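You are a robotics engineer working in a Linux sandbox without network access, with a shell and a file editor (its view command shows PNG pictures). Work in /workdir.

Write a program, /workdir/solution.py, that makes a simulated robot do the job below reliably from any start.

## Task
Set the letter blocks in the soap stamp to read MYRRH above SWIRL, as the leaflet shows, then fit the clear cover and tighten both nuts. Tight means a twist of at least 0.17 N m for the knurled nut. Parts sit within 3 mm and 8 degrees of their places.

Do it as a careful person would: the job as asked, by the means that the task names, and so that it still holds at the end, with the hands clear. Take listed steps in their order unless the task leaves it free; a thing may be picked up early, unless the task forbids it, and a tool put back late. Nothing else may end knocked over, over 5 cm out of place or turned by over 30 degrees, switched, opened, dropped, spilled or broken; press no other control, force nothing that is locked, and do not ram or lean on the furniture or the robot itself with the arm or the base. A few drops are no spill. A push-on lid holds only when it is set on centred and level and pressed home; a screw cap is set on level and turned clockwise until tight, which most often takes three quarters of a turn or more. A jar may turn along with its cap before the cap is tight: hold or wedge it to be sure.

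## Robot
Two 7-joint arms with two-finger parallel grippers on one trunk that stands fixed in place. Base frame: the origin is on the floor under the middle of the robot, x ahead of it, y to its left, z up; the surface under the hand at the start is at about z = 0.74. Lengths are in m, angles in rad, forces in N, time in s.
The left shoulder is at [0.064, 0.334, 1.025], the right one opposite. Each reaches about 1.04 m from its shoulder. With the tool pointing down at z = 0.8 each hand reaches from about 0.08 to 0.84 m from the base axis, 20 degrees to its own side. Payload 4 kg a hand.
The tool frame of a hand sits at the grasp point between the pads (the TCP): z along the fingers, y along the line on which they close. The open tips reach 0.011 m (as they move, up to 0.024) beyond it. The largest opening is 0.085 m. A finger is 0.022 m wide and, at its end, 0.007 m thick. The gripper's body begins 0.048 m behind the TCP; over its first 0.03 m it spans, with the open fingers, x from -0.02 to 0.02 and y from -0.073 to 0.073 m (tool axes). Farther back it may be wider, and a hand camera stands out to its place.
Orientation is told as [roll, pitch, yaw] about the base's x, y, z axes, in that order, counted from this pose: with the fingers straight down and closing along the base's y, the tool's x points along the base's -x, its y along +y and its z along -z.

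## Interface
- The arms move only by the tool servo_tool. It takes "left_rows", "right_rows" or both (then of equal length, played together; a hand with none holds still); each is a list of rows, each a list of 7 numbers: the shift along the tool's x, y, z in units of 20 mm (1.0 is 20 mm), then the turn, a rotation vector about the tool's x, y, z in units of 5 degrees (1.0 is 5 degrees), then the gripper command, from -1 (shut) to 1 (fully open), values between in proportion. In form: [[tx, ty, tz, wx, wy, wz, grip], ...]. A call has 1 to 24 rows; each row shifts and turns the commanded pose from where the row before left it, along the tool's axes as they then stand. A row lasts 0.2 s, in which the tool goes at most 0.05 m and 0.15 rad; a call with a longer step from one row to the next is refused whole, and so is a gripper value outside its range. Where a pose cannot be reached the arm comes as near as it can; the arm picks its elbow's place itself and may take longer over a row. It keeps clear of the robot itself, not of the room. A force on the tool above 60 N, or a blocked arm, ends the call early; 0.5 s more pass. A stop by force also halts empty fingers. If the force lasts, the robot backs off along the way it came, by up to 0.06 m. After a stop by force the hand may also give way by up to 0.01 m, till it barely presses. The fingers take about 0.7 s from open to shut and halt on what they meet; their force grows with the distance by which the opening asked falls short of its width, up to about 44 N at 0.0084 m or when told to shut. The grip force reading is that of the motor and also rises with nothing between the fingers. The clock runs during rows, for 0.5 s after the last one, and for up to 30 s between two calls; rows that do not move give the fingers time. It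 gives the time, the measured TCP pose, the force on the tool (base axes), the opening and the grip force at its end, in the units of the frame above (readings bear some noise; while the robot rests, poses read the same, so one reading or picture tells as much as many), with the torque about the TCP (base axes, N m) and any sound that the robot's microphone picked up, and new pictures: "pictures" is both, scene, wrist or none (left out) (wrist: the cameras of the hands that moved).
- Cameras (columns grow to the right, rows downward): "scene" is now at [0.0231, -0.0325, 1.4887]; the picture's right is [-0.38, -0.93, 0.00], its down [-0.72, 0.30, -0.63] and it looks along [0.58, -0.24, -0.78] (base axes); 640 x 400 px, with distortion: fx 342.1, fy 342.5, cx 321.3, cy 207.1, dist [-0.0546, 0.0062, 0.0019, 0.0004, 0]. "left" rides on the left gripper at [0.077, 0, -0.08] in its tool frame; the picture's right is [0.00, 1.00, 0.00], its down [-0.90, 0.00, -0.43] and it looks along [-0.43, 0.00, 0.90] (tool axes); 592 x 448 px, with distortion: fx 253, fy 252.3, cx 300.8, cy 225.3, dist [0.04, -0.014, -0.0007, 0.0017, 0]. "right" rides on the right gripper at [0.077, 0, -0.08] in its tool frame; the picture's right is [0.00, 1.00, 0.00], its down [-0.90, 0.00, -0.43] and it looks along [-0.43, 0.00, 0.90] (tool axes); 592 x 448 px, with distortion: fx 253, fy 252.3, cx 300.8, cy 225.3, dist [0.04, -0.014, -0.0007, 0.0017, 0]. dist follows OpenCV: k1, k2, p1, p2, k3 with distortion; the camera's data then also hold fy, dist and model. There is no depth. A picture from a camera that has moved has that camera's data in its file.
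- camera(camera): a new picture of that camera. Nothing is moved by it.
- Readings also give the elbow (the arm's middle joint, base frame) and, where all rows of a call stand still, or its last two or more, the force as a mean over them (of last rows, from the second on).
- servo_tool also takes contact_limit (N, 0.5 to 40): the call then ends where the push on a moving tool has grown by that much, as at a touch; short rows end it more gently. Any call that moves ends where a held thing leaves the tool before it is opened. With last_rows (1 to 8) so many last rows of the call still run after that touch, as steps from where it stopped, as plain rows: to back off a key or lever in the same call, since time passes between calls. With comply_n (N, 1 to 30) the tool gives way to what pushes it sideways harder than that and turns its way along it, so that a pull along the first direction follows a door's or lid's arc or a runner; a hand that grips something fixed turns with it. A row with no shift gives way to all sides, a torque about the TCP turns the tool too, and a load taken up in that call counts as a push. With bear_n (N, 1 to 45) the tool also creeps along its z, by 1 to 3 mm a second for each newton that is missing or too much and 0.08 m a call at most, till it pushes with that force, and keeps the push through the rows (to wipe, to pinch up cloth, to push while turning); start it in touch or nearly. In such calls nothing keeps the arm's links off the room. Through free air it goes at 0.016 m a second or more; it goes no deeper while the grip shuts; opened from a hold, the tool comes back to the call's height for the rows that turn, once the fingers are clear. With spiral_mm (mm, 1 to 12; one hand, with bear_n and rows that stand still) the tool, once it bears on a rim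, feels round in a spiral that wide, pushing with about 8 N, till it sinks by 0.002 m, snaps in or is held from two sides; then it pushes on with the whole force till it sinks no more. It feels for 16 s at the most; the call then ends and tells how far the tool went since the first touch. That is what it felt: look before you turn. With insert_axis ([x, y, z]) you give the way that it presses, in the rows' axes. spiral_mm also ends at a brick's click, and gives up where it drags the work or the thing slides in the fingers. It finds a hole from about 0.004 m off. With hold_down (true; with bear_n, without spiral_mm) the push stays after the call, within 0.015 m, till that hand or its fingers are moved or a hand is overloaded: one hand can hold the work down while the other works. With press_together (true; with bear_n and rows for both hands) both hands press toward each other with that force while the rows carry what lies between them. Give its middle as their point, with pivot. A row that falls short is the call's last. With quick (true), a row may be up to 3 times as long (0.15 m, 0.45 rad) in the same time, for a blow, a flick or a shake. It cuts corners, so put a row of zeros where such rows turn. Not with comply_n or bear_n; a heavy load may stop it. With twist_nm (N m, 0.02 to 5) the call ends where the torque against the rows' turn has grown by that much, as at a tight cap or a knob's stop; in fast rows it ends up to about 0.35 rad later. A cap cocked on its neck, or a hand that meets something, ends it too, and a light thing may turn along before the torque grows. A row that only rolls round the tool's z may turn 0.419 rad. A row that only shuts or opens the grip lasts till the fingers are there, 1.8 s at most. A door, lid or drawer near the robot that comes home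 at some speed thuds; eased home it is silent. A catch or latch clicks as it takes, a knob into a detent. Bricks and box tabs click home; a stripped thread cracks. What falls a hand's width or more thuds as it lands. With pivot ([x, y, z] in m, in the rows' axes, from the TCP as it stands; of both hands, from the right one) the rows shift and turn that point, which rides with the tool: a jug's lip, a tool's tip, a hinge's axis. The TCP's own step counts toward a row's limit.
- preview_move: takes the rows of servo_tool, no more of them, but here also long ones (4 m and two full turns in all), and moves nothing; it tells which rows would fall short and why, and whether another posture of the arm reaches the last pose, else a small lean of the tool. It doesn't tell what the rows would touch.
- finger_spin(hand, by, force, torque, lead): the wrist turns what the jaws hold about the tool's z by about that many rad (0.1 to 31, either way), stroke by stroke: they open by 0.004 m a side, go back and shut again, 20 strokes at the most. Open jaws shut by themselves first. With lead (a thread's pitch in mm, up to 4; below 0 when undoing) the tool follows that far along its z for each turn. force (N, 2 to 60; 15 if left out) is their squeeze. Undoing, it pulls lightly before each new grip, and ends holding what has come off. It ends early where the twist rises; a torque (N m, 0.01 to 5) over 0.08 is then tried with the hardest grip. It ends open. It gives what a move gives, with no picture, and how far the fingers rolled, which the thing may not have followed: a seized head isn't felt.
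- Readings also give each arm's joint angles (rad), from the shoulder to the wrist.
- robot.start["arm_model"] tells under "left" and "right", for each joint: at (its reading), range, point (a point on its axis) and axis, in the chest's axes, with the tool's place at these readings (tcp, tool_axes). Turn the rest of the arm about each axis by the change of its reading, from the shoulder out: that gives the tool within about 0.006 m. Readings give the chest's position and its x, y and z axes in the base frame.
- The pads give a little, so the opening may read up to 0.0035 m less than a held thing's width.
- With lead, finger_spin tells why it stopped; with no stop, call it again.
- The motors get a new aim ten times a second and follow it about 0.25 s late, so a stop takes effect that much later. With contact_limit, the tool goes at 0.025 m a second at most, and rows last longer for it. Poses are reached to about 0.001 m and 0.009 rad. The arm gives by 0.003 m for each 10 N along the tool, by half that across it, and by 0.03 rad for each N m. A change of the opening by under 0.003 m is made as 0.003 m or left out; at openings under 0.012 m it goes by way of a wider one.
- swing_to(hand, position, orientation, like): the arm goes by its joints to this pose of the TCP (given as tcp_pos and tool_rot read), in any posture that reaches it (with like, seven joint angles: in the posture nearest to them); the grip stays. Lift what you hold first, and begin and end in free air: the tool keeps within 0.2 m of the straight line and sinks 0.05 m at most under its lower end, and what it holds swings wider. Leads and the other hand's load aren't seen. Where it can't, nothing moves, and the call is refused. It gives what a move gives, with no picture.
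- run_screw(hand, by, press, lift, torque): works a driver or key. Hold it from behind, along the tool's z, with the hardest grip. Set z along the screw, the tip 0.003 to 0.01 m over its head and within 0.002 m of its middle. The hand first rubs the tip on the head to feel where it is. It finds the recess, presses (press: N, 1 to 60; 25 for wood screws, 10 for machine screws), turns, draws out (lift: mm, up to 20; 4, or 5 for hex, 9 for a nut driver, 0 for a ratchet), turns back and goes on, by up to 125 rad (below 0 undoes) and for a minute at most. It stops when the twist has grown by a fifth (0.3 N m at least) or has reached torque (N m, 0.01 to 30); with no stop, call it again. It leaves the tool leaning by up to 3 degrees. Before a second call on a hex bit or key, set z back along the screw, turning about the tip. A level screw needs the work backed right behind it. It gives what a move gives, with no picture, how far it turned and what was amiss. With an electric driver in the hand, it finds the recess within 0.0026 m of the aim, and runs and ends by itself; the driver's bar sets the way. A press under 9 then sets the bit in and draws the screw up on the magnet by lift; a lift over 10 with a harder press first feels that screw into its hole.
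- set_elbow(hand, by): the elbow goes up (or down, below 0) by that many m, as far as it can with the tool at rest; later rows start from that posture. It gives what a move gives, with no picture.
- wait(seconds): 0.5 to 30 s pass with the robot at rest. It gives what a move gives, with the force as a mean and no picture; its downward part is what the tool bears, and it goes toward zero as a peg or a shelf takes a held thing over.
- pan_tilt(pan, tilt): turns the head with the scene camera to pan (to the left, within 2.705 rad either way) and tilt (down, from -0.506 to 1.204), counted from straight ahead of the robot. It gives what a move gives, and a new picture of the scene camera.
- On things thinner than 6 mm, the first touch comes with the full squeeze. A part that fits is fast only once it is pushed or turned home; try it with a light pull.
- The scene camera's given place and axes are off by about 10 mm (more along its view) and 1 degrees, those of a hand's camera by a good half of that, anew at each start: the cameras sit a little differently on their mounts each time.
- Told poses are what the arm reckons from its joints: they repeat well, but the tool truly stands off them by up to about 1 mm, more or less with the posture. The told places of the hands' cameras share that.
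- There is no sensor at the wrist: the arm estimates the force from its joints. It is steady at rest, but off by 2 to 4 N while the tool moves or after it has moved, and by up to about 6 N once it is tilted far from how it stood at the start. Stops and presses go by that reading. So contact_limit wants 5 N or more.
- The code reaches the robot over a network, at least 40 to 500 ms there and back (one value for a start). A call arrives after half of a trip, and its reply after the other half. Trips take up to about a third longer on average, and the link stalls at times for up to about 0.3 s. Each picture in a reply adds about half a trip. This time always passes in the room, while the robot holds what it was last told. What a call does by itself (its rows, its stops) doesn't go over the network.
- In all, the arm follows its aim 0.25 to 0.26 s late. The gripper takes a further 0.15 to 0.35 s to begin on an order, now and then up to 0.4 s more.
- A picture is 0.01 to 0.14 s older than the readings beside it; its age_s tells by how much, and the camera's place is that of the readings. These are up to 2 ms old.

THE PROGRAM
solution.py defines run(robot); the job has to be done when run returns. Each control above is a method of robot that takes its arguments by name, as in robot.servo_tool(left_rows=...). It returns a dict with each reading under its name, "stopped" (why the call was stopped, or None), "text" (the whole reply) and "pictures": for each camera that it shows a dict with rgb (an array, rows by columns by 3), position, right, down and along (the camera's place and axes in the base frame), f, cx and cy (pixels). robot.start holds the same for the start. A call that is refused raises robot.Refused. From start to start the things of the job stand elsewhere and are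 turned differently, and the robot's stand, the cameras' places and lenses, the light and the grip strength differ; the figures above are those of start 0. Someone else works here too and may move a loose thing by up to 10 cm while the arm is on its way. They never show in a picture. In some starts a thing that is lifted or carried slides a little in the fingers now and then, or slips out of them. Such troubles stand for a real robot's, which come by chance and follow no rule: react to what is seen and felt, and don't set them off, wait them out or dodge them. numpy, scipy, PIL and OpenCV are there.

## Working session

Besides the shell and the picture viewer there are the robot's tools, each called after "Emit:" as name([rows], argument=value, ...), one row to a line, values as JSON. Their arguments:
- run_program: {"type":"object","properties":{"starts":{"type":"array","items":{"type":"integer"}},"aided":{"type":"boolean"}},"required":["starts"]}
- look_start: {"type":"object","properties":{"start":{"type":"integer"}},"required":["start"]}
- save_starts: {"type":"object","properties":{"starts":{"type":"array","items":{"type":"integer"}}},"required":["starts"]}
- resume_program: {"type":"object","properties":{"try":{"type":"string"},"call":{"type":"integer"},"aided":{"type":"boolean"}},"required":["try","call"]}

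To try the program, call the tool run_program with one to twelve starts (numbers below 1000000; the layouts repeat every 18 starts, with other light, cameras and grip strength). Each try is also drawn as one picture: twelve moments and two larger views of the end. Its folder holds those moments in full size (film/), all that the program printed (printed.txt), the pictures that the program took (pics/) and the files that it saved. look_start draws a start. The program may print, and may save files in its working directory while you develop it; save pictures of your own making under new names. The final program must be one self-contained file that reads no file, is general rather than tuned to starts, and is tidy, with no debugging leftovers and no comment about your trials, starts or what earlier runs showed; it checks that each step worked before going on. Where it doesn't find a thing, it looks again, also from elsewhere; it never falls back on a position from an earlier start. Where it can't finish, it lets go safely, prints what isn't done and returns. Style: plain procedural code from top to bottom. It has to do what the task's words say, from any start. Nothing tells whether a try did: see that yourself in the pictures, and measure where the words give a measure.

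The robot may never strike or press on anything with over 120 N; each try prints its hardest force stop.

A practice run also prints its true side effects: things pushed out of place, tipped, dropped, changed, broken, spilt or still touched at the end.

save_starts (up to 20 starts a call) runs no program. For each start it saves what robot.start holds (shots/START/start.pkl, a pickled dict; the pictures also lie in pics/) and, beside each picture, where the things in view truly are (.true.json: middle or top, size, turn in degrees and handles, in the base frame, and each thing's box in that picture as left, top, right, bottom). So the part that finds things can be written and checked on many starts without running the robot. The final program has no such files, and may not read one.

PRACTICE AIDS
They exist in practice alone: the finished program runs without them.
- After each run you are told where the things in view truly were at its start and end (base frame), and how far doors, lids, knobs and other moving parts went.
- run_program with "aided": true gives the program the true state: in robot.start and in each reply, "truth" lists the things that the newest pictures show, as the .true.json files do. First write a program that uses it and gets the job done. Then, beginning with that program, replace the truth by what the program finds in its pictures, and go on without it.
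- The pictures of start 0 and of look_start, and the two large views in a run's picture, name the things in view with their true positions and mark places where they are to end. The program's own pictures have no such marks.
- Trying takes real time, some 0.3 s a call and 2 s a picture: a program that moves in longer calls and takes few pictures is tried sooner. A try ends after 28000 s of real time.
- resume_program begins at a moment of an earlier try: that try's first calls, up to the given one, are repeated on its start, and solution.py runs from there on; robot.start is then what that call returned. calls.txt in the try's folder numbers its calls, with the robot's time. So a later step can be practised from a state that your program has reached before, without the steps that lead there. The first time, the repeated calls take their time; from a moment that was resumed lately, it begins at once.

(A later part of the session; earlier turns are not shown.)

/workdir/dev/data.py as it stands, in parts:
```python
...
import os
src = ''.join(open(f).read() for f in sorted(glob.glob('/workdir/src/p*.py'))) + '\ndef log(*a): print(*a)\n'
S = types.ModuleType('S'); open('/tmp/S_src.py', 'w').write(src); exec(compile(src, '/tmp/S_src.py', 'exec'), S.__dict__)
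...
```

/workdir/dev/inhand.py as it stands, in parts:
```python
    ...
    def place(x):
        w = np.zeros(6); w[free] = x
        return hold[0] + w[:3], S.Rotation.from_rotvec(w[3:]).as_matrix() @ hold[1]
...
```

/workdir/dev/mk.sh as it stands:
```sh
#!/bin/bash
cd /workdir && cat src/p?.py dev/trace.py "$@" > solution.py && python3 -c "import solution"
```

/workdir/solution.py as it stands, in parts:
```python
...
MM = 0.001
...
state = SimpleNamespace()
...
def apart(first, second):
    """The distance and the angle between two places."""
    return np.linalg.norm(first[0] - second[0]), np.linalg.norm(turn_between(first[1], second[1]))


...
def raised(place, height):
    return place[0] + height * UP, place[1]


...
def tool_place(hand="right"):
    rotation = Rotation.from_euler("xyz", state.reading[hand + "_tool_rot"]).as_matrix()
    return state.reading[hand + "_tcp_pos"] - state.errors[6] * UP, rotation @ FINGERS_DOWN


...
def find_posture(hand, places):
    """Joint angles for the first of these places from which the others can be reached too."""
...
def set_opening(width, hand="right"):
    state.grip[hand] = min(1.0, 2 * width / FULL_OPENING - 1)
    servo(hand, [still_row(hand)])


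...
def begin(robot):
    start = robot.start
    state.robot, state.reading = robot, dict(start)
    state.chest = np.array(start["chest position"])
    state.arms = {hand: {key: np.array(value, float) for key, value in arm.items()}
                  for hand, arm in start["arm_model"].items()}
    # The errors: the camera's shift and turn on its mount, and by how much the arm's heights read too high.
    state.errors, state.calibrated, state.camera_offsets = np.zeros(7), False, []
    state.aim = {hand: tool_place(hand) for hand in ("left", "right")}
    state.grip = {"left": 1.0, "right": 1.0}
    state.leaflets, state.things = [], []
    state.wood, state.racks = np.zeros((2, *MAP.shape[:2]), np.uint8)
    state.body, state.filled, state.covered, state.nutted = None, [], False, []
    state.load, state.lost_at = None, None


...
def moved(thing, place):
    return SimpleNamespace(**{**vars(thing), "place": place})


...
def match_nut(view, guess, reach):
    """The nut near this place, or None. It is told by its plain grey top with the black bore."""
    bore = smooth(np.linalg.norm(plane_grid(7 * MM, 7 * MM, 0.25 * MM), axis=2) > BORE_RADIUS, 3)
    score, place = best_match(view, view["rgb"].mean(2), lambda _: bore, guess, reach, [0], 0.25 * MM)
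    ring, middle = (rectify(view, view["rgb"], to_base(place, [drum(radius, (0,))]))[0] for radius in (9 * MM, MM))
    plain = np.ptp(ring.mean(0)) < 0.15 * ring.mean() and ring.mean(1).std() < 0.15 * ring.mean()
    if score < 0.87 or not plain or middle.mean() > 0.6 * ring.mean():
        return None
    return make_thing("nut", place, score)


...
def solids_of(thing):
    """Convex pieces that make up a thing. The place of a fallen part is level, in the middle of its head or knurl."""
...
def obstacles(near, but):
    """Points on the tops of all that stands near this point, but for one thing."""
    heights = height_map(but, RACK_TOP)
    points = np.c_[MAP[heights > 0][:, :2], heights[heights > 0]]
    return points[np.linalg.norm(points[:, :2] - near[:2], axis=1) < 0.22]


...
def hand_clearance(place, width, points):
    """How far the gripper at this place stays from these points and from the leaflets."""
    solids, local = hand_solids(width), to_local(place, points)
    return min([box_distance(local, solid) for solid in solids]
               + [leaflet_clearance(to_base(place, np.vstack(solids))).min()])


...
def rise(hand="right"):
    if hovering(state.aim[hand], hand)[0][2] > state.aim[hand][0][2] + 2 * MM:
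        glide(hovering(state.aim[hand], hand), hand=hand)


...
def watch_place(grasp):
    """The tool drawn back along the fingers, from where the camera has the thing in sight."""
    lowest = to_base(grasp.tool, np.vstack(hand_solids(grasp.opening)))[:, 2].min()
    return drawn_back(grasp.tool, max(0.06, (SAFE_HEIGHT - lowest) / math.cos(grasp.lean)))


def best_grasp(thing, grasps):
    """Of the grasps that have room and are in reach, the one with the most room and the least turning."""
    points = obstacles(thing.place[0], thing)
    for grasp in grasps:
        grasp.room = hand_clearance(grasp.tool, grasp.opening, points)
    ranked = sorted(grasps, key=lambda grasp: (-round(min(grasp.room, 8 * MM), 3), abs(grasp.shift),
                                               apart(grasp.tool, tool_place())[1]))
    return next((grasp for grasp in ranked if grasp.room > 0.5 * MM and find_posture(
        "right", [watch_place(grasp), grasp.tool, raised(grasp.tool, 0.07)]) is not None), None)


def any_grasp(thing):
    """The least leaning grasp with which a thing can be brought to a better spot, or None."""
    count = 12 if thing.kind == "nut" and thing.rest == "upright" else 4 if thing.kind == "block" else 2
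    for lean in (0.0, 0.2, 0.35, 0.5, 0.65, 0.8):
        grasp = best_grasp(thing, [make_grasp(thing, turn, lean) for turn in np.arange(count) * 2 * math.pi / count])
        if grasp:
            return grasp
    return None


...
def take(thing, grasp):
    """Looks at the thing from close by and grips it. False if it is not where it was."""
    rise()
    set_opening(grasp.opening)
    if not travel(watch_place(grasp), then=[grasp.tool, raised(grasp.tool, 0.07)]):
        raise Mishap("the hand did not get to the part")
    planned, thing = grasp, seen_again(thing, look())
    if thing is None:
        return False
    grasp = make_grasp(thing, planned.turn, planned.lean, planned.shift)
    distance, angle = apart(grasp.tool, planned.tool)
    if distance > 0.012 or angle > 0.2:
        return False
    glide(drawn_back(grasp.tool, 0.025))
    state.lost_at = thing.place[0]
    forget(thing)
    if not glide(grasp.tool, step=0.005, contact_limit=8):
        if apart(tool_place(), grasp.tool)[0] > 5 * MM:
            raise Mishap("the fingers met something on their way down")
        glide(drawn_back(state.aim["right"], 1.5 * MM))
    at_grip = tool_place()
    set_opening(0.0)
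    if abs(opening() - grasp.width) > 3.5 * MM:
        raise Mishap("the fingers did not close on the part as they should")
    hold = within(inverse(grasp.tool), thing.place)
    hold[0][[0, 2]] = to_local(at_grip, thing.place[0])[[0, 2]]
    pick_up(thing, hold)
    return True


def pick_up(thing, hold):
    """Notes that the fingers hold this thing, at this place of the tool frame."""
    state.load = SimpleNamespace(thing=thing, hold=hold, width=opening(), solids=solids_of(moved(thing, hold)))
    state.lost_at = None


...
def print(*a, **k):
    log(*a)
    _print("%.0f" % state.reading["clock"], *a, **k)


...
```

View /workdir/dev/m.png

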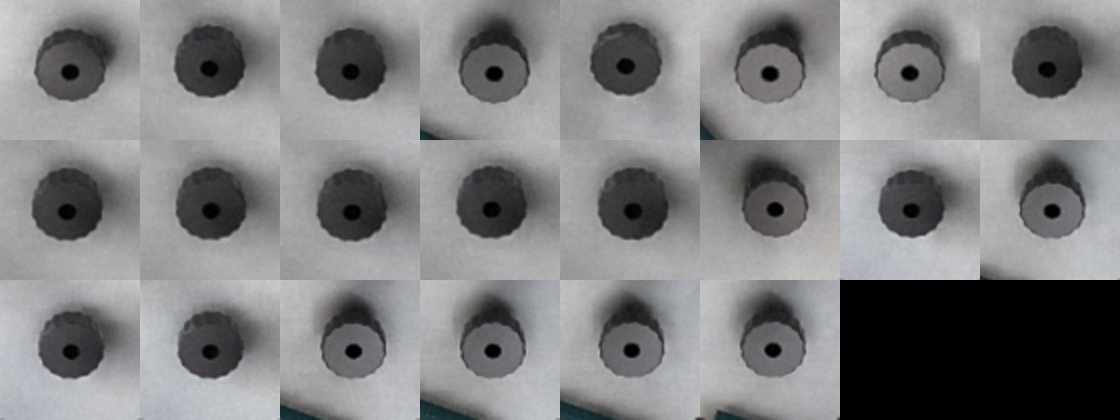

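```bash
cd /workdir && cat > dev/ed.py <<'E'
def sub(path, old, new):
    path = '/workdir/src/' + path + '.py'
    s = open(path).read(); assert s.count(old) == 1, (path, old, s.count(old)); open(path, 'w').write(s.replace(old, new))
def between(path, first, last, new):
    path = '/workdir/src/' + path + '.py'
    s = open(path).read(); a = s.index(first); b = s.index(last, a) if last else len(s); open(path, 'w').write(s[:a] + new + s[b:])
E
cat > dev/res.py <<'E'
"""res.py run clock [extra files]: builds solution.py to go on from a dumped state; prints the call number"""
import sys, glob, base64, subprocess
run, clock = sys.argv[1], float(sys.argv[2])
f = min(glob.glob(f'/workdir/runs/{run}/state_*.pkl'), key=lambda f: abs(float(f[-10:-4]) - clock)); clock = float(f[-10:-4])
call = [l.split()[0] for l in open(f'/workdir/runs/{run}/calls.txt') if l[0].isdigit() and float(l.split()[1]) <= clock + 0.06][-1]
open('/tmp/resume.py', 'w').write('''

import base64 as _b64
def begin(robot):
    vars(state).update({"misses": 0, **_pickle.loads(_zlib.decompress(_b64.b64decode(%r)))})
    state.robot = robot
def get_to_know_the_table(): pass
_park = park
def park(hand):
    globals()["park"] = _park
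''' % base64.b64encode(open(f, 'rb').read()).decode())
subprocess.run(['/workdir/dev/mk.sh', '/tmp/resume.py'] + sys.argv[3:]); print(run, clock, 'call', call)
E
cd dev && python3 - <<'E'
from ed import *
sub('p4', "ring.mean(1).std() < 0.15 * ring.mean()", "ring.mean(1).std() < 0.24 * ring.mean()")
sub('p1', "    state.load, state.lost_at = None, None", "    state.load, state.lost_at, state.misses = None, None, 0")
between('p6', 'def best_grasp(', 'def any_grasp(', '''def best_grasp(thing, grasps):
    """Of the grasps that have room and are in reach, the one with the most room and the least turning.

    When several tries in a row have missed, the next best ones get their turn.
    """
    points = obstacles(thing.place[0], thing)
    for grasp in grasps:
        grasp.room = hand_clearance(grasp.tool, grasp.opening, points)
    ranked = sorted(grasps, key=lambda grasp: (-round(min(grasp.room, 8 * MM), 3), abs(grasp.shift),
                                               apart(grasp.tool, tool_place())[1]))
    usable = (grasp for grasp in ranked if grasp.room > 0.5 * MM
              and find_posture("right", [watch_place(grasp), grasp.tool, raised(grasp.tool, 0.07)]) is not None)
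    choices = list(itertools.islice(usable, state.misses // 2 + 1))
    return choices[state.misses // 2 % len(choices)] if choices else None


''')
sub('p6', '''    rise()
    set_opening(grasp.opening)
''', '''    state.misses += 1
    rise()
    set_opening(grasp.opening)
''')
sub('p6', '''solids=solids_of(moved(thing, hold)))
    state.lost_at = None''', '''solids=solids_of(moved(thing, hold)))
    state.lost_at, state.misses = None, 0''')
E
python3 t6.py 2>&1 | grep -v "MISS letter" | tail -22; cd .. && python3 dev/res.py 024_start0 504.4
```

```text
019_start4 9 cal MISS stamp cover 0.164 0.031
('block', False) 214 [0.82 0.91 0.95 0.97 0.98]
('block', True) 160 [0.85 0.89 0.94 0.96 0.98]
('block pos', False) 150 [0.   0.01 0.36 1.2  2.18]
('block pos', True) 106 [0.   0.05 0.46 1.42 2.15]
('block yaw', False) 214 [0.   0.04 0.36 1.24 1.93]
('block yaw', True) 160 [0.01 0.02 0.32 1.05 1.6 ]
('cover', False) 19 [0.81 0.87 0.91 0.93 0.93]
('cover', True) 13 [0.84 0.85 0.89 0.92 0.92]
('cover pos', False) 19 [0.04 0.04 0.39 1.3  2.27]
('cover pos', True) 13 [0.05 0.08 0.83 1.67 1.92]
('cover yaw', False) 19 [0.03 0.16 0.4  0.88 1.1 ]
('cover yaw', True) 13 [0.09 0.12 0.39 0.85 0.89]
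('nut', False) 29 [0.94 0.96 0.99 1.   1.  ]
('nut', True) 17 [0.94 0.95 0.99 0.99 1.  ]
('nut pos', False) 29 [0.   0.03 0.41 1.51 1.62]
('nut pos', True) 17 [0.   0.04 0.4  0.88 1.23]
{'find_upright_blocks': 31.665472269058228, 'find_nuts': 15.628419160842896, 'find_covers': 6.550328731536865}
024_start0 504.4 call 198
```

Emit:
resume_program(try="024_start0", call=198)

```text
start 0: the program ran to its end; ended at 5025 s after 1613 calls; force stops 0; side effects: none; picture: runs/025_start0/film.png
truly, at the start (base frame, m): stamp body middle [0.488, -0.262, 0.768], turned -21.0 degrees; letter m block middle [0.68, -0.194, 0.754], turned 168.0 degrees; letter y block middle [0.734, -0.374, 0.754], turned 18.0 degrees; letter r block middle [0.744, -0.455, 0.754], turned 25.0 degrees; letter r block middle [0.702, -0.648, 0.754], turned 122.0 degrees; letter h block middle [0.417, -0.171, 0.754], turned -96.0 degrees; letter s block middle [0.355, -0.43, 0.754], turned -54.0 degrees; letter w block middle [0.708, -0.564, 0.754], turned 44.0 degrees; letter i block middle [0.688, -0.151, 0.754], turned -100.0 degrees; letter r block middle [0.485, -0.545, 0.754], turned -85.0 degrees; letter l block middle [0.722, -0.199, 0.754], turned -143.0 degrees; stamp cover middle [0.618, -0.302, 0.755], turned -91.0 degrees; knurled nut middle [0.737, -0.125, 0.748], turned 18.0 degrees; knurled nut middle [0.476, -0.355, 0.748], turned -34.0 degrees; letter t block middle [0.56, -0.436, 0.759], turned -90.0 degrees; letter u block middle [0.56, -0.482, 0.759], turned -90.0 degrees
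truly, at the end (base frame, m): stamp body middle [0.385, -0.219, 0.768], turned -89.0 degrees; letter m block middle [0.368, -0.253, 0.76], turned 91.0 degrees; letter y block middle [0.368, -0.235, 0.76], turned 91.0 degrees; letter r block middle [0.367, -0.203, 0.76], turned 91.0 degrees; letter r block middle [0.403, -0.202, 0.76], turned 92.0 degrees; letter h block middle [0.367, -0.187, 0.76], turned 91.0 degrees; letter s block middle [0.404, -0.251, 0.76], turned 91.0 degrees; letter w block middle [0.404, -0.235, 0.76], turned 91.0 degrees; letter i block middle [0.403, -0.218, 0.76], turned 91.0 degrees; letter r block middle [0.367, -0.22, 0.76], turned 91.0 degrees; letter l block middle [0.402, -0.185, 0.76], turned 91.0 degrees; stamp cover middle [0.386, -0.219, 0.79], turned -89.0 degrees; knurled nut middle [0.737, -0.125, 0.748], turned 18.0 degrees; knurled nut middle [0.386, -0.277, 0.793], turned -87.0 degrees; letter t block middle [0.56, -0.436, 0.759], turned -90.0 degrees; letter u block middle [0.56, -0.482, 0.759], turned -90.0 degrees
884 Trying again to tighten nut 1: the nut did not come tight on the cover.
1473 Trying again to tighten nut 1: the part could not be taken.
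2059 Trying again to tighten nut 1: the part could not be taken.
2642 Trying again to tighten nut 1: the part could not be taken.
3236 Trying again to tighten nut 1: the part could not be taken.
3825 Trying again to tighten nut 1: the part could not be taken.
4415 Trying again to tighten nut 1: the part could not be taken.
5014 Trying again to tighten nut 1: the part could not be taken.
5014 Not done, as it could not tighten nut 1. Still to do: tighten nut 1, and the steps after it.
```

```bash
cd /workdir; cut -c1-190 runs/025_start0/trace.txt | head -50
```

```text
  504.4 >tighten_nut 
  504.4 >move_stamp (0, 'body  upright [ 0.487  -0.2623  0.758 ] 159 s1.00')
  504.4 >take body  upright [ 0.487  -0.2623  0.758 ] 159 s1.00 turn 3.14 lean 0.00 room 0.029
  508.1 refit 0.77 98 [0.0004 0.0017]
  514.9 >put_down body
  519.4 carried 15 [ 0.2  0.3 -0.3] 0.003 z 0.782 0.782 [ 0.   0.1  0.   0.  -0.2 -0.1  0.2]
  532.2 >take nut  upright [ 0.4768 -0.3548  0.756 ] 0 s0.98 turn 3.67 lean 0.00 room 0.029
  554.2 carried 26 [-0.2 -0.1 -0.4] 0.004 z 0.835 0.835 [ 0.6  0.3  0.8  0.1 -0.7  0.1  0.7]
  554.2 refit 1.0 59 [0.0008 0.0032]
  567.6 left 0.0056 [1.2, 1.7, -1.2]
  567.6 refit 1.0 60 [0.0005 0.0086]
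  569.6 above [-0.1 -0.2 -0.4]
  572.5 down [-0.3 -0.7  0.8] [0.9, -0.6, 1.4]
  632.5 spin 12.566 None [ 0.3839     -0.2775      0.81601544] -1.62 0.0376
  693.7 spin 12.566 None [ 0.3835     -0.2776      0.81421544] -1.693 0.0376
  754.4 spin 12.566 None [ 0.3834     -0.277       0.81171544] -1.707 0.0376
  769.4 spin 0.192 the twist at the wrist rose to the torque asked for [ 0.3832     -0.2764      0.81181544] -2.068 0.0372
  781.6 spin 0.017 the twist at the wrist rose to the torque asked for [ 0.3826     -0.2761      0.81201544] -2.112 0.0372
  790.4 nut height True 38.3
  790.4 >unscrew 
  808.0 spin -0.035 the twist at the wrist rose to the torque asked for [ 0.3856     -0.2767      0.81401544] -1.628 0.0372
  820.4 spin -0.017 the twist at the wrist rose to the torque asked for [ 0.3854     -0.2768      0.81421544] -1.545 0.0372
  884.3 spin -14.835 None [ 0.3858     -0.2771      0.81711544] 2.409 0.0372
  884.3 Trying again to tighten nut 1: the nut did not come tight on the cover.
  905.4 >search ('find_stamp', array([ 0.384, -0.22 ,  0.758]))
  915.5 >tighten_nut 
  915.5 >search ('gather', array([ 0.386, -0.277,  0.817]))
  971.0 >move_stamp (0, 'body  upright [ 0.386 -0.22   0.758] 91 s1.00')
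  971.0 >take nut  upright [ 0.3533 -0.2944  0.756 ] 0 s0.93 turn 4.71 lean 0.35 room 0.001
  983.1 >search ('gather', array([ 0.353, -0.294,  0.756]))
 1041.9 >take nut  upright [ 0.3526 -0.2949  0.756 ] 0 s0.94 turn 4.71 lean 0.35 room 0.001
 1053.7 >search ('gather', array([ 0.353, -0.295,  0.756]))
 1111.9 >take nut  upright [ 0.3529 -0.2946  0.756 ] 0 s0.94 turn 4.71 lean 0.35 room 0.001
 1123.7 >search ('gather', array([ 0.353, -0.295,  0.756]))
 1181.9 >take nut  upright [ 0.353  -0.2947  0.756 ] 0 s0.94 turn 4.71 lean 0.35 room 0.001
 1193.6 >search ('gather', array([ 0.353, -0.295,  0.756]))
 1251.5 >take nut  upright [ 0.3528 -0.2945  0.756 ] 0 s0.94 turn 4.71 lean 0.35 room 0.001
 1263.2 >search ('gather', array([ 0.353, -0.294,  0.756]))
 1321.5 >take nut  upright [ 0.3529 -0.2945  0.756 ] 0 s0.94 turn 4.71 lean 0.35 room 0.001
 1333.2 >search ('gather', array([ 0.353, -0.295,  0.756]))
 1391.7 >take nut  upright [ 0.353  -0.2945  0.756 ] 0 s0.94 turn 4.71 lean 0.35 room 0.001
 1403.4 >search ('gather', array([ 0.353, -0.295,  0.756]))
 1461.1 >take nut  upright [ 0.3529 -0.2948  0.756 ] 0 s0.94 turn 4.71 lean 0.35 room 0.001
 1472.9 Trying again to tighten nut 1: the part could not be taken.
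 1479.6 >search ('find_stamp', array([ 0.385, -0.219,  0.758]))
 1491.8 >tighten_nut 
 1491.8 >search ('gather', array([ 0.353, -0.295,  0.756]))
 1552.5 >move_stamp (0, 'body  upright [ 0.3858 -0.2201  0.758 ] 91 s1.00')
 1552.5 >take nut  upright [ 0.3529 -0.2947  0.756 ] 0 s0.93 turn 4.71 lean 0.35 room 0.001
 1564.4 >search ('gather', array([ 0.353, -0.295,  0.756]))
```

```bash
cd /workdir && ls && wc -l src/p?.py && cat src/p1.py
```

```text
dev
pics
runs
shots
solution.py
src
src_run020
start0
trace.txt
  334 src/p1.py
  249 src/p2.py
  177 src/p3.py
  193 src/p4.py
  168 src/p5.py
  412 src/p6.py
  275 src/p7.py
 1808 total
"""Sets the soap stamp to MYRRH above SWIRL, fits the clear cover and tightens both nuts.

The right hand does the work and looks with its own camera; the left hand steadies the stamp.
Lengths are in metres and angles in radians, unless a name or comment says millimetres.
A place is a pair (origin, rotation matrix) in the base frame.
"""
import functools
import itertools
import math
from collections import Counter
from types import SimpleNamespace

import cv2
import numpy as np
from scipy.ndimage import gaussian_filter1d, grey_erosion, map_coordinates
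from scipy.optimize import least_squares
from scipy.spatial.transform import Rotation

MM = 0.001
UP = np.array([0.0, 0.0, 1.0])
TEXT = "MYRRHSWIRL"
TABLE, RACK_TOP, SPARE_TOP, SAFE_HEIGHT = 0.74, 0.756, 0.774, 0.81

# The stamp body: origin in the middle of its top face, x along the lines of text.
BODY_LENGTH, BODY_WIDTH, BODY_HEIGHT = 144 * MM, 70 * MM, 18 * MM
SOCKET_LENGTH, SOCKET_WIDTH = 12.4 * MM, 14.4 * MM
SOCKETS = np.array([[(i % 5 - 2) * 16.5, 18 if i < 5 else -18, 0] for i in range(10)]) * MM
STUDS = np.array([[-58, 0, 0], [58, 0, 0]]) * MM
COLLAR_HEIGHT, STUD_HEIGHT = 16 * MM, 37 * MM
COVER_SEAT, NUT_START, NUT_SEAT = 23 * MM, 46.5 * MM, 41 * MM

# A letter block: origin in the middle of its lettered top, x along the line of text.
HEAD_LENGTH, HEAD_WIDTH, HEAD_HEIGHT, BLOCK_HEIGHT = 15 * MM, 18 * MM, 16 * MM, 28.5 * MM
SHANK_LENGTH, SHANK_WIDTH, SHANK_END = 11 * MM, 13 * MM, 27 * MM

# The letters on the blocks, spares included, each as one stroke of a pen (millimetres).
STROKES = {
    "A": [(-3.0, -2.4), (0.1, 5.0), (3.2, -2.4), (2.1, -0.3), (-2.1, -0.3)],
    "E": [(2.8, 4.6), (-2.2, 4.6), (-2.2, 1.3), (2.4, 1.3), (-2.2, 1.3), (-2.2, -2.2), (3.0, -2.2)],
    "H": [(-2.7, 4.6), (-2.7, -2.3), (-2.7, 1.3), (2.7, 1.3), (2.7, 4.6), (2.7, -2.3)],
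    "I": [(0.0, 4.5), (0.0, -2.3)],
    "L": [(-2.0, 4.5), (-2.0, -2.3), (2.5, -2.3)],
    "M": [(-3.5, -2.4), (-3.2, 4.8), (0.0, -2.1), (3.2, 4.8), (3.5, -2.4)],
    "N": [(-2.7, -2.3), (-2.7, 4.7), (2.7, -2.5), (2.7, 4.6)],
    "O": [(-1.4, 4.5), (1.4, 4.5), (3.2, 2.8), (3.2, -0.6), (1.3, -2.4), (-1.3, -2.4), (-3.2, -0.6),
          (-3.2, 2.8), (-1.4, 4.5)],
    "R": [(-2.6, -2.4), (-2.6, 4.5), (1.2, 4.5), (2.7, 3.6), (2.9, 2.1), (1.3, 0.7), (-2.6, 0.7),
          (0.5, 0.7), (2.9, -2.5)],
    "S": [(2.3, 4.0), (1.0, 4.7), (-1.3, 4.7), (-2.7, 3.6), (-2.2, 2.0), (2.3, 0.7), (2.7, -1.0),
          (1.3, -2.3), (-1.4, -2.3), (-2.9, -1.2)],
    "T": [(-2.7, 4.5), (2.7, 4.5), (0.0, 4.5), (0.0, -2.4)],
    "U": [(-2.7, 4.5), (-2.7, -1.1), (-1.2, -2.3), (1.2, -2.3), (2.7, -1.1), (2.7, 4.5)],
    "W": [(-4.7, 4.7), (-2.5, -2.6), (0.0, 4.8), (2.5, -2.6), (4.7, 4.7)],
    "Y": [(-2.7, 4.7), (0.0, 0.5), (0.0, -2.3), (0.0, 0.5), (2.7, 4.7)]}
BAR_OFFSET = 6.7 * MM

# The cover: origin in the middle of the plate's top face, x along its length.
COVER_LENGTH, COVER_WIDTH, COVER_THICKNESS = 144 * MM, 66 * MM, 6 * MM
HANDLE_LENGTH, HANDLE_WIDTH, HANDLE_HEIGHT = 38 * MM, 12 * MM, 24 * MM

# A nut: origin in the middle of its top face.
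NUT_RADIUS, BOSS_RADIUS, BORE_RADIUS = 12.3 * MM, 7.5 * MM, 3 * MM
NUT_HEIGHT, KNURL_HEIGHT = 16 * MM, 11 * MM
NUT_PITCH, NUT_TORQUE = 1 * MM, 0.27

# The ways in which a fallen part can rest: how far its top leans toward x, and its turn about its own axis (degrees).
RESTS = {"block": {"face": (90, 90), "side": (90, 0), "top": (180, 0)},
         "nut": {"cone": (46, 0), "rim": (90, 0)},
         "cover": {}}
MATERIAL = {"block": "cream", "nut": "dark", "cover": "wood"}

LEAFLET_LEAN = math.radians(30)

FINGERS_DOWN = np.diag([-1.0, 1.0, -1.0])
CAMERA_MOUNT = [0.077, 0, -0.08]
FULL_OPENING, SPIN_SWEEP = 0.085, 2.5
UPPER_ARM, FOREARM, WRIST_TO_TCP = 0.4208, 0.3143, 0.3095

state = SimpleNamespace()


class Mishap(Exception):
    """A step went wrong and has to be begun again."""


class GiveUp(Exception):
    """The job cannot be finished."""


# ---------------------------------------------------------------- geometry

def about_z(angle):
    return Rotation.from_rotvec(angle * UP).as_matrix()


def about_y(angle):
    return Rotation.from_rotvec([0, angle, 0]).as_matrix()


def wrap(angle):
    return (angle + math.pi) % (2 * math.pi) - math.pi


def heading(vector):
    return math.atan2(vector[1], vector[0])


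def flat_distance(a, b):
    return math.hypot(a[0] - b[0], a[1] - b[1])


def turn_between(first, second):
    return Rotation.from_matrix(second @ first.T).as_rotvec()


def to_base(place, points):
    return place[0] + np.asarray(points) @ place[1].T


def to_local(place, points):
    return (np.asarray(points) - place[0]) @ place[1]


def within(outer, inner):
    """A place given in the axes of the place outer, as a place in the base frame."""
    return to_base(outer, inner[0]), outer[1] @ inner[1]


def inverse(place):
    return -place[0] @ place[1], place[1].T


def apart(first, second):
    """The distance and the angle between two places."""
    return np.linalg.norm(first[0] - second[0]), np.linalg.norm(turn_between(first[1], second[1]))


def level_place(x, y, z, yaw):
    return np.array([x, y, z]), about_z(yaw)


def raised(place, height):
    return place[0] + height * UP, place[1]


def drawn_back(tool, distance):
    return tool[0] - distance * tool[1][:, 2], tool[1]


def tool_frame(yaw, lean=0.0):
    """Fingers down with the camera behind them as seen along yaw; a lean above 0 lifts the camera."""
    return about_z(yaw) @ about_y(lean) @ FINGERS_DOWN


def yaw_and_lean(rotation):
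    """The inverse of tool_frame."""
    return heading(rotation[:, 1]) - math.pi / 2, math.atan2(rotation[2, 0], -rotation[2, 2])


def box(xs, ys, zs):
    return np.array(list(itertools.product(xs, ys, zs)), float)


def drum(radius, zs, sides=24):
    angles = np.arange(sides) * 2 * math.pi / sides
    return np.array([[radius * math.cos(a), radius * math.sin(a), z] for a in angles for z in zs])


# ---------------------------------------------------------------- the arms

def height_error(hand="right"):
    """By how much the hand's position reads too high. This is known only for the right hand."""
    return UP * (state.errors[6] if hand == "right" else 0.0)


def tool_place(hand="right"):
    rotation = Rotation.from_euler("xyz", state.reading[hand + "_tool_rot"]).as_matrix()
    return state.reading[hand + "_tcp_pos"] - height_error(hand), rotation @ FINGERS_DOWN


def joints(hand):
    return np.array(state.reading[hand + "_joint angles"])


def opening(hand="right"):
    return state.reading[hand + "_width"]


def tip_reach(width):
    """How far the finger tips stand beyond the TCP at this opening."""
    return 0.0105 + math.sqrt(0.0571 ** 2 - (0.0376 - (FULL_OPENING - width) / 2) ** 2) - 0.0433


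def shoulder(hand):
    return state.chest + state.arms[hand]["point"][1]


def forward_kinematics(hand, angles):
    """The tool's place, and a point on and the axis of each joint."""
    arm = state.arms[hand]
    turns = Rotation.from_rotvec(arm["axis"] * (angles - arm["at"])[:, None]).as_matrix()
    rotation, shift, points, axes = np.eye(3), state.chest, [], []
    for turn, point, axis in zip(turns, arm["point"], arm["axis"]):
        points.append(shift + rotation @ point)
        axes.append(rotation @ axis)
        shift = shift + rotation @ (point - turn @ point)
        rotation = rotation @ turn
    place = shift + rotation @ arm["tcp"], rotation @ arm["tool_axes"].T
    return place, np.array(points), np.array(axes)


def inverse_kinematics(hand, place, swivel):
    """Elbow-up joint angles for the tool's place with joint 3 at swivel, or None."""
    wrist = place[0] - WRIST_TO_TCP * place[1][:, 2] - shoulder(hand)
    reach = np.linalg.norm(wrist)
    if not 0.24 < reach < UPPER_ARM + FOREARM - 0.008:
        return None
    bend = math.acos((reach ** 2 - UPPER_ARM ** 2 - FOREARM ** 2) / (2 * UPPER_ARM * FOREARM))
    tilt = math.acos(wrist[2] / reach) - math.atan2(FOREARM * math.sin(bend),
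                                                    UPPER_ARM + FOREARM * math.cos(bend))
    azimuth = heading(wrist) if hand == "right" else -heading(wrist)
    angles = np.array([azimuth, tilt, 0, bend, 0, max(0.3, math.pi - tilt - bend), 0])
    reached, _, axes = forward_kinematics(hand, angles)
    angles[6] = turn_between(reached[1], place[1]) @ axes[6]
    for _ in range(40):
        reached, points, axes = forward_kinematics(hand, angles)
        error = np.r_[place[0] - reached[0], turn_between(reached[1], place[1]), swivel - angles[2]]
        if np.abs(error).max() < 1e-4:
            return wrap(angles)
        jacobian = np.vstack([np.cross(axes, reached[0] - points).T, axes.T, np.eye(7)[2]])
        step = np.linalg.solve(jacobian.T @ jacobian + 1e-6 * np.eye(7), jacobian.T @ error)
        angles = angles + step * min(1.0, 0.4 / np.abs(step).max())
    return None


def posture_ok(hand, angles):
    """Within the joints' ranges, with the elbow up and not out toward the shelves at the side."""
    if angles is None:
        return False
    limits = state.arms[hand]["range"]
    margin = np.array([0.1, 0.1, 0.1, 0.06, 0.15, 0.1, 0.15])
    if (angles < limits[:, 0] + margin).any() or (angles > limits[:, 1] - margin).any():
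        return False
    elbow = forward_kinematics(hand, angles)[1][3]
    return abs(elbow[1]) < 0.39 + 1.5 * max(0.0, elbow[0] - 0.3) and abs(angles[5]) > 0.15


def find_posture(hand, places):
    """Joint angles for the first of these places from which the others can be reached too."""
    for swivel in (0.3, 0.6, 0.0, 0.9, -0.3, 1.2):
        first = inverse_kinematics(hand, places[0], swivel)
        if not posture_ok(hand, first):
            continue
        others = (inverse_kinematics(hand, place, swivel) for place in places[1:])
        if all(posture_ok(hand, q) and np.abs(q - first).max() < 1.0 for q in others):
            return first
    return None


def take_reading(reply):
    """Keeps the readings, and notices when the load has left the fingers."""
    state.reading = {**state.reading, **reply}
    if state.load and (opening() < state.load.width - 7 * MM or "left the" in (reply["stopped"] or "")):
        state.lost_at, state.load, state.aim["right"] = tool_place()[0], None, tool_place()
        raise Mishap("the part slipped out of the fingers")
    return reply


def servo(hand, rows, **options):
    rows = [[float(value) for value in row] for row in rows]
    return take_reading(state.robot.servo_tool(**{hand + "_rows": rows}, **options))


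def still_row(hand):
    return [0, 0, 0, 0, 0, 0, state.grip[hand]]


def set_opening(width, hand="right"):
    state.grip[hand] = min(1.0, 2 * width / FULL_OPENING - 1)
    servo(hand, [still_row(hand)])


def rows_between(first, second, step):
    """The equal shifts and turns, each in the tool's own axes, that lead from one place to another."""
    shift = to_local(first, second[0])
    turn = Rotation.from_matrix(first[1].T @ second[1]).as_rotvec()
    count = max(1, math.ceil(np.linalg.norm(shift) / step), math.ceil(np.linalg.norm(turn) / 0.13))
    turned = Rotation.from_rotvec(np.outer(np.arange(count) / count, turn)).as_matrix()
    return [[*(shift @ axes / count / 0.02), *(np.degrees(turn / count) / 5)] for axes in turned]


def glide(*places, hand="right", step=0.015, **options):
    """Moves the tool on straight lines through these places. True if it was not stopped."""
    rows = [row + [state.grip[hand]] for first, second in zip([state.aim[hand], *places], places)
            for row in rows_between(first, second, step)]
    for first in range(0, len(rows), 24):
        if servo(hand, rows[first:first + 24], **options)["stopped"]:
            state.aim[hand] = tool_place(hand)
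            return False
    state.aim[hand] = places[-1]
    return True


def swing(hand, place, angles):
    """Goes by the joints to this place and posture. True if the tool got there."""
    orientation = Rotation.from_matrix(place[1] @ FINGERS_DOWN).as_euler("xyz")
    try:
        reply = state.robot.swing_to(hand=hand, position=(place[0] + height_error(hand)).tolist(),
                                     orientation=orientation.tolist(), like=angles.tolist())
    except state.robot.Refused as refusal:
        log("swing refused:", refusal)
        return False
    take_reading(reply)
    arrived = np.linalg.norm(tool_place(hand)[0] - place[0]) < 0.004 and not reply["stopped"]
    state.aim[hand] = place if arrived else tool_place(hand)
    return arrived


def begin(robot):
    start = robot.start
    state.robot, state.reading = robot, dict(start)
    state.chest = np.array(start["chest position"])
    state.arms = {hand: {key: np.array(value, float) for key, value in arm.items()}
                  for hand, arm in start["arm_model"].items()}
    # The errors: the camera's shift and turn on its mount, and by how much the arm's heights read too high.
    state.errors, state.calibrated, state.camera_offsets = np.zeros(7), False, []
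    state.aim = {hand: tool_place(hand) for hand in ("left", "right")}
    state.grip = {"left": 1.0, "right": 1.0}
    state.leaflets, state.things = [], []
    state.wood, state.racks = np.zeros((2, *MAP.shape[:2]), np.uint8)
    state.body, state.filled, state.covered, state.nutted = None, [], False, []
    state.load, state.lost_at, state.misses = None, None, 0
```

```bash
cd /workdir && cat src/p7.py
```

```text
# ---------------------------------------------------------------- the blocks and the cover

def bring_over(goals_on):
    """Brings the load over one of its goals on the stamp. Gives the tool's place for the load to be home."""
    for _ in range(4):
        tools = [tool_for(goal) for goal in goals_on(state.body)]
        order = sorted(range(len(tools)), key=lambda index: apart(tools[index], tool_place())[1])
        index = next((index for index in order if carry(tools[index])), None)
        if index is None:
            raise Mishap("the stamp is out of reach")
        if refit_body(look()):
            return tool_for(goals_on(state.body)[index])
    raise Mishap("the stamp does not keep its place")


def lower_home(tool, entry):
    """Lowers the load by touch, and feels round if it lands on the rim at that height. True if it is home.

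    A load that has slid down in the fingers is home a few millimetres early.
    """
    def height():
        return tool_place()[0][2] - tool[0][2]

    early = min(entry - 1.5 * MM, 9 * MM)
    if glide(raised(tool, entry + 8 * MM), step=0.006, contact_limit=8):
        log("above", ((tool_place()[0] - state.aim["right"][0]) / MM).round(1))
        glide(raised(tool, -4 * MM), step=0.002, contact_limit=6)
    log("down", ((tool_place()[0] - tool[0]) / MM).round(1), state.reading["right_wrist_force"])
    if early < height() < entry + 8 * MM:
        servo("right", [still_row("right")] * 4, bear_n=8, spiral_mm=3)
        state.aim["right"] = tool_place()
        log("spiral", ((tool_place()[0] - tool[0]) / MM).round(1))
    return height() < early


def block_is_set(view, slot):
    seat = seat_place(state.body, slot)
    block = read_block(view, seat)
    log("check", slot, block and (block.letter, round(block.score, 2), (to_local(seat, block.place[0]) / MM).round(1)))
    return block and block.letter == TEXT[slot] and np.all(np.array(apart(block.place, seat)) < [1.7 * MM, 0.12])


def proofread(view, slots):
    """Strikes off those slots whose blocks show neither in this view nor in one from straight above."""
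    for slot in slots:
        if not block_is_set(view, slot):
            view = look_over(seat_place(state.body, slot)[0])
            refit_body(view)
            if not block_is_set(view, slot):
                state.filled.remove(slot)
                state.lost_at = seat_place(state.body, slot)[0]
                raise Mishap(f"the block {TEXT[slot]} does not sit in its socket")


def set_block(slot):
    def goals_on(body):
        return [seat_place(body, slot)]

    fetch("block", TEXT[slot], goals_on(state.body))
    if not lower_home(bring_over(goals_on), BLOCK_HEIGHT - HEAD_HEIGHT):
        raise Mishap("the block did not go into its socket")
    release()
    state.filled.append(slot)
    glide(raised(state.aim["right"], 0.016))
    view = look()
    refit_body(view)
    proofread(view, [slot])


def fit_cover():
    def goals_on(body):
        return [cover_place(body), cover_place((body[0], about_z(math.pi) @ body[1]))]

    view = look_over(state.body[0])
    refit_body(view)
    proofread(view, range(len(TEXT)))
    fetch("cover", "", goals_on(state.body))
    if not lower_home(bring_over(goals_on), STUD_HEIGHT - COLLAR_HEIGHT):
        raise Mishap("the cover did not go over the studs")
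    release()
    state.covered = True
    glide(raised(state.aim["right"], 0.05))
    if not cover_is_on(look()) and not cover_is_on(look_over(state.body[0])):
        state.covered, state.lost_at = False, state.body[0]
        raise Mishap("the cover does not sit on the stamp")


def cover_is_on(view):
    refit_body(view)
    score, place = match_handle(view, cover_place(state.body), 6 * MM, [0])
    log("cover", round(score, 2), (to_local(cover_place(state.body), place[0]) / MM).round(1), apart(place, cover_place(state.body))[1].round(2))
    return score > 0.7 and apart(place, cover_place(state.body))[0] < 3.5 * MM


# ---------------------------------------------------------------- the nuts

def two_hand_plan(body, end):
    """The left tool's place at the other stud and the right tool's yaw for the nut of this end, or None.

    The hands have room for each other if the stamp lies across the table with this end to the right.
    """
    near, far = nut_place(body, end)[0], nut_place(body, 1 - end, STUD_HEIGHT)[0]
    if abs(heading(far - near) - math.pi / 2) > 0.4 or far[0] > 0.53 or far[1] < -0.3:
        return None
    left = drawn_back((far + 0.05 * (near - far), tool_frame(heading(near - far), -0.65)), 0.02)
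    yaw = heading(far - near) - 0.6
    angles = find_posture("right", [(near + height * UP, tool_frame(yaw)) for height in (0.08, 0.015)])
    can_spin = angles is not None and -2.5 < angles[6] < 2.8 - SPIN_SWEEP
    return (left, yaw) if can_spin and find_posture("left", [drawn_back(left, 0.1), left]) is not None else None


def move_stamp(end):
    """Lifts the stamp by its sides and lays it where both hands can work at this end."""
    for _ in range(4):
        if two_hand_plan(state.body, end):
            return
        grasp = best_grasp(stamp(), upright_grasps(stamp())) or any_grasp(stamp())
        if grasp is None:
            raise GiveUp("there is no room to take hold of the stamp")
        if take(stamp(), grasp):
            put_down(lambda place: two_hand_plan(place, end), wanted=(0.385, -0.22))
    raise Mishap("the stamp did not get to where both hands can work at it")


def steady_stamp(left):
    """The left hand pinches the far stud. If that has its nut, the fingers only stand on either side of it."""
    set_opening(0.042, "left")
    if not (travel(drawn_back(left, 0.1), "left", then=[left]) and glide(drawn_back(left, 0.03), hand="left")
            and glide(left, hand="left", step=0.005, contact_limit=8)):
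        raise Mishap("the left hand did not get to the stud")
    set_opening(2 * NUT_RADIUS + 3 * MM if state.nutted else 0.0, "left")
    log("left", opening("left"), state.reading["left_wrist_force"])
    if opening("left") < 3 * MM:
        raise Mishap("the left hand missed the stud")


def free_stamp():
    if state.grip["left"] < 0.9:
        set_opening(0.042, "left")
        glide(drawn_back(state.aim["left"], 0.1), hand="left")
        park("left")
        set_opening(FULL_OPENING, "left")


def spin(angle):
    """Turns the nut with the fingers, clockwise if the angle is above 0. True if it ended at the full torque."""
    reply = take_reading(state.robot.finger_spin(hand="right", by=angle, force=15, torque=NUT_TORQUE,
                                                 lead=math.copysign(NUT_PITCH / MM, angle)))
    state.aim["right"], state.grip["right"] = tool_place(), 2 * opening() / FULL_OPENING - 1
    log("spin", reply.get("fingers rolled"), reply["stopped"], tool_place()[0], joints("right")[6], opening())
    return "torque" in (reply["stopped"] or "")


def run_down(tool):
    """Spins the nut down, two turns at a time, from this place of the tool. True if it is tight, and stays so."""
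    for turns in range(2, 14, 2):
        if spin(4 * math.pi) and spin(1.0):
            return True
        glide(raised(tool, -min(turns * NUT_PITCH, NUT_START - NUT_SEAT)))
    return False


def nut_height(tool):
    """How high over the stamp's face the shut fingers, lowered at this place of the tool, feel the nut's top."""
    glide(raised(tool, 0.025))
    set_opening(0.0)
    glide(raised(tool, -2 * MM), step=0.002, contact_limit=6)
    height = tool_place()[0][2] - tip_reach(0.0) - state.body[0][2]
    glide(raised(tool, 0.025))
    return height


def unscrew(tool):
    """Takes a nut that has not gone on well off its stud again."""
    set_opening(2 * NUT_RADIUS + 10 * MM)
    glide(raised(tool, -3 * MM), step=0.003, contact_limit=8)
    for _ in range(3):
        if opening() > 2 * NUT_RADIUS + 2 * MM:
            spin(-8 * math.pi)
    if abs(opening() - 2 * NUT_RADIUS) < 3.5 * MM:
        state.grip["right"], nut = -1.0, make_thing("nut", (np.zeros(3), np.eye(3)))
        pick_up(nut, inverse(make_grasp(nut, 0.0, 0.0).tool))


def tighten_nut():
    end = max((end for end in (0, 1) if end not in state.nutted), key=lambda end: -nut_place(state.body, end)[0][1])
    gather("nut")
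    move_stamp(end)
    yaw = two_hand_plan(state.body, end)[1]

    def goals_on(body):
        return [(nut_place(body, end, NUT_START)[0], tool_frame(yaw) @ state.load.hold[1])]

    fetch("nut", "", [within(nut_place(state.body, end), level_place(0, 0, 0, turn)) for turn in range(6)])
    bring_over(goals_on)
    plan = two_hand_plan(state.body, end)
    if plan is None:
        raise Mishap("the stamp has been moved")
    steady_stamp(plan[0])
    if not refit_body(look()):
        raise Mishap("the stamp has moved")
    tool = tool_for(goals_on(state.body)[0])
    if not lower_home(tool, STUD_HEIGHT + NUT_HEIGHT - NUT_START):
        raise Mishap("the nut did not go onto the stud")
    state.load, state.lost_at = None, tool[0]
    tight = run_down(tool)
    height = nut_height(tool)
    log("nut height", tight, round(height / MM, 1))
    if not tight or abs(height - NUT_SEAT) > 2.5 * MM:
        unscrew(tool)
        raise Mishap("the nut did not come tight on the cover")
    state.nutted.append(end)
    rise()
    free_stamp()


# ---------------------------------------------------------------- the job

def let_go():
    """Leaves both hands empty and raised."""
    free_stamp()
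    if state.load:
        put_down()
    else:
        set_opening(max(opening() + 8 * MM, 0.03))
        rise()


def next_step():
    """The first thing that is still to do, and the function that does it; None if the job is done."""
    for slot, letter in enumerate(TEXT):
        if slot not in state.filled:
            return f"set {letter} in socket {slot + 1}", functools.partial(set_block, slot)
    if not state.covered:
        return "fit the cover", fit_cover
    if len(state.nutted) < len(STUDS):
        return f"tighten nut {len(state.nutted) + 1}", tighten_nut
    return None


def do_the_job():
    """Takes the steps in their order. After a mishap it clears up, looks again and goes on from what it sees."""
    tries, shaken = Counter(), False
    while next_step():
        name, step = next_step()
        tries[name] += 1
        if tries[name] > 8:
            raise GiveUp(f"it could not {name}")
        try:
            if shaken:
                let_go()
                if state.lost_at is not None:
                    note(look_over(state.lost_at))
                find_stamp()
            shaken = False
            step()
        except (Mishap, state.robot.Refused) as mishap:
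            print(f"Trying again to {name}: {mishap}.")
            shaken = True


def run(robot):
    begin(robot)
    try:
        park("left")
        get_to_know_the_table()
        do_the_job()
        print("Done: the stamp reads MYRRH above SWIRL, the cover is on and both nuts are tight.")
    except GiveUp as reason:
        print(f"Not done, as {reason}. Still to do: {next_step()[0]}, and the steps after it.")
        try:
            let_go()
        except Mishap as mishap:
            print(f"While letting go: {mishap}.")
    park("right")
```

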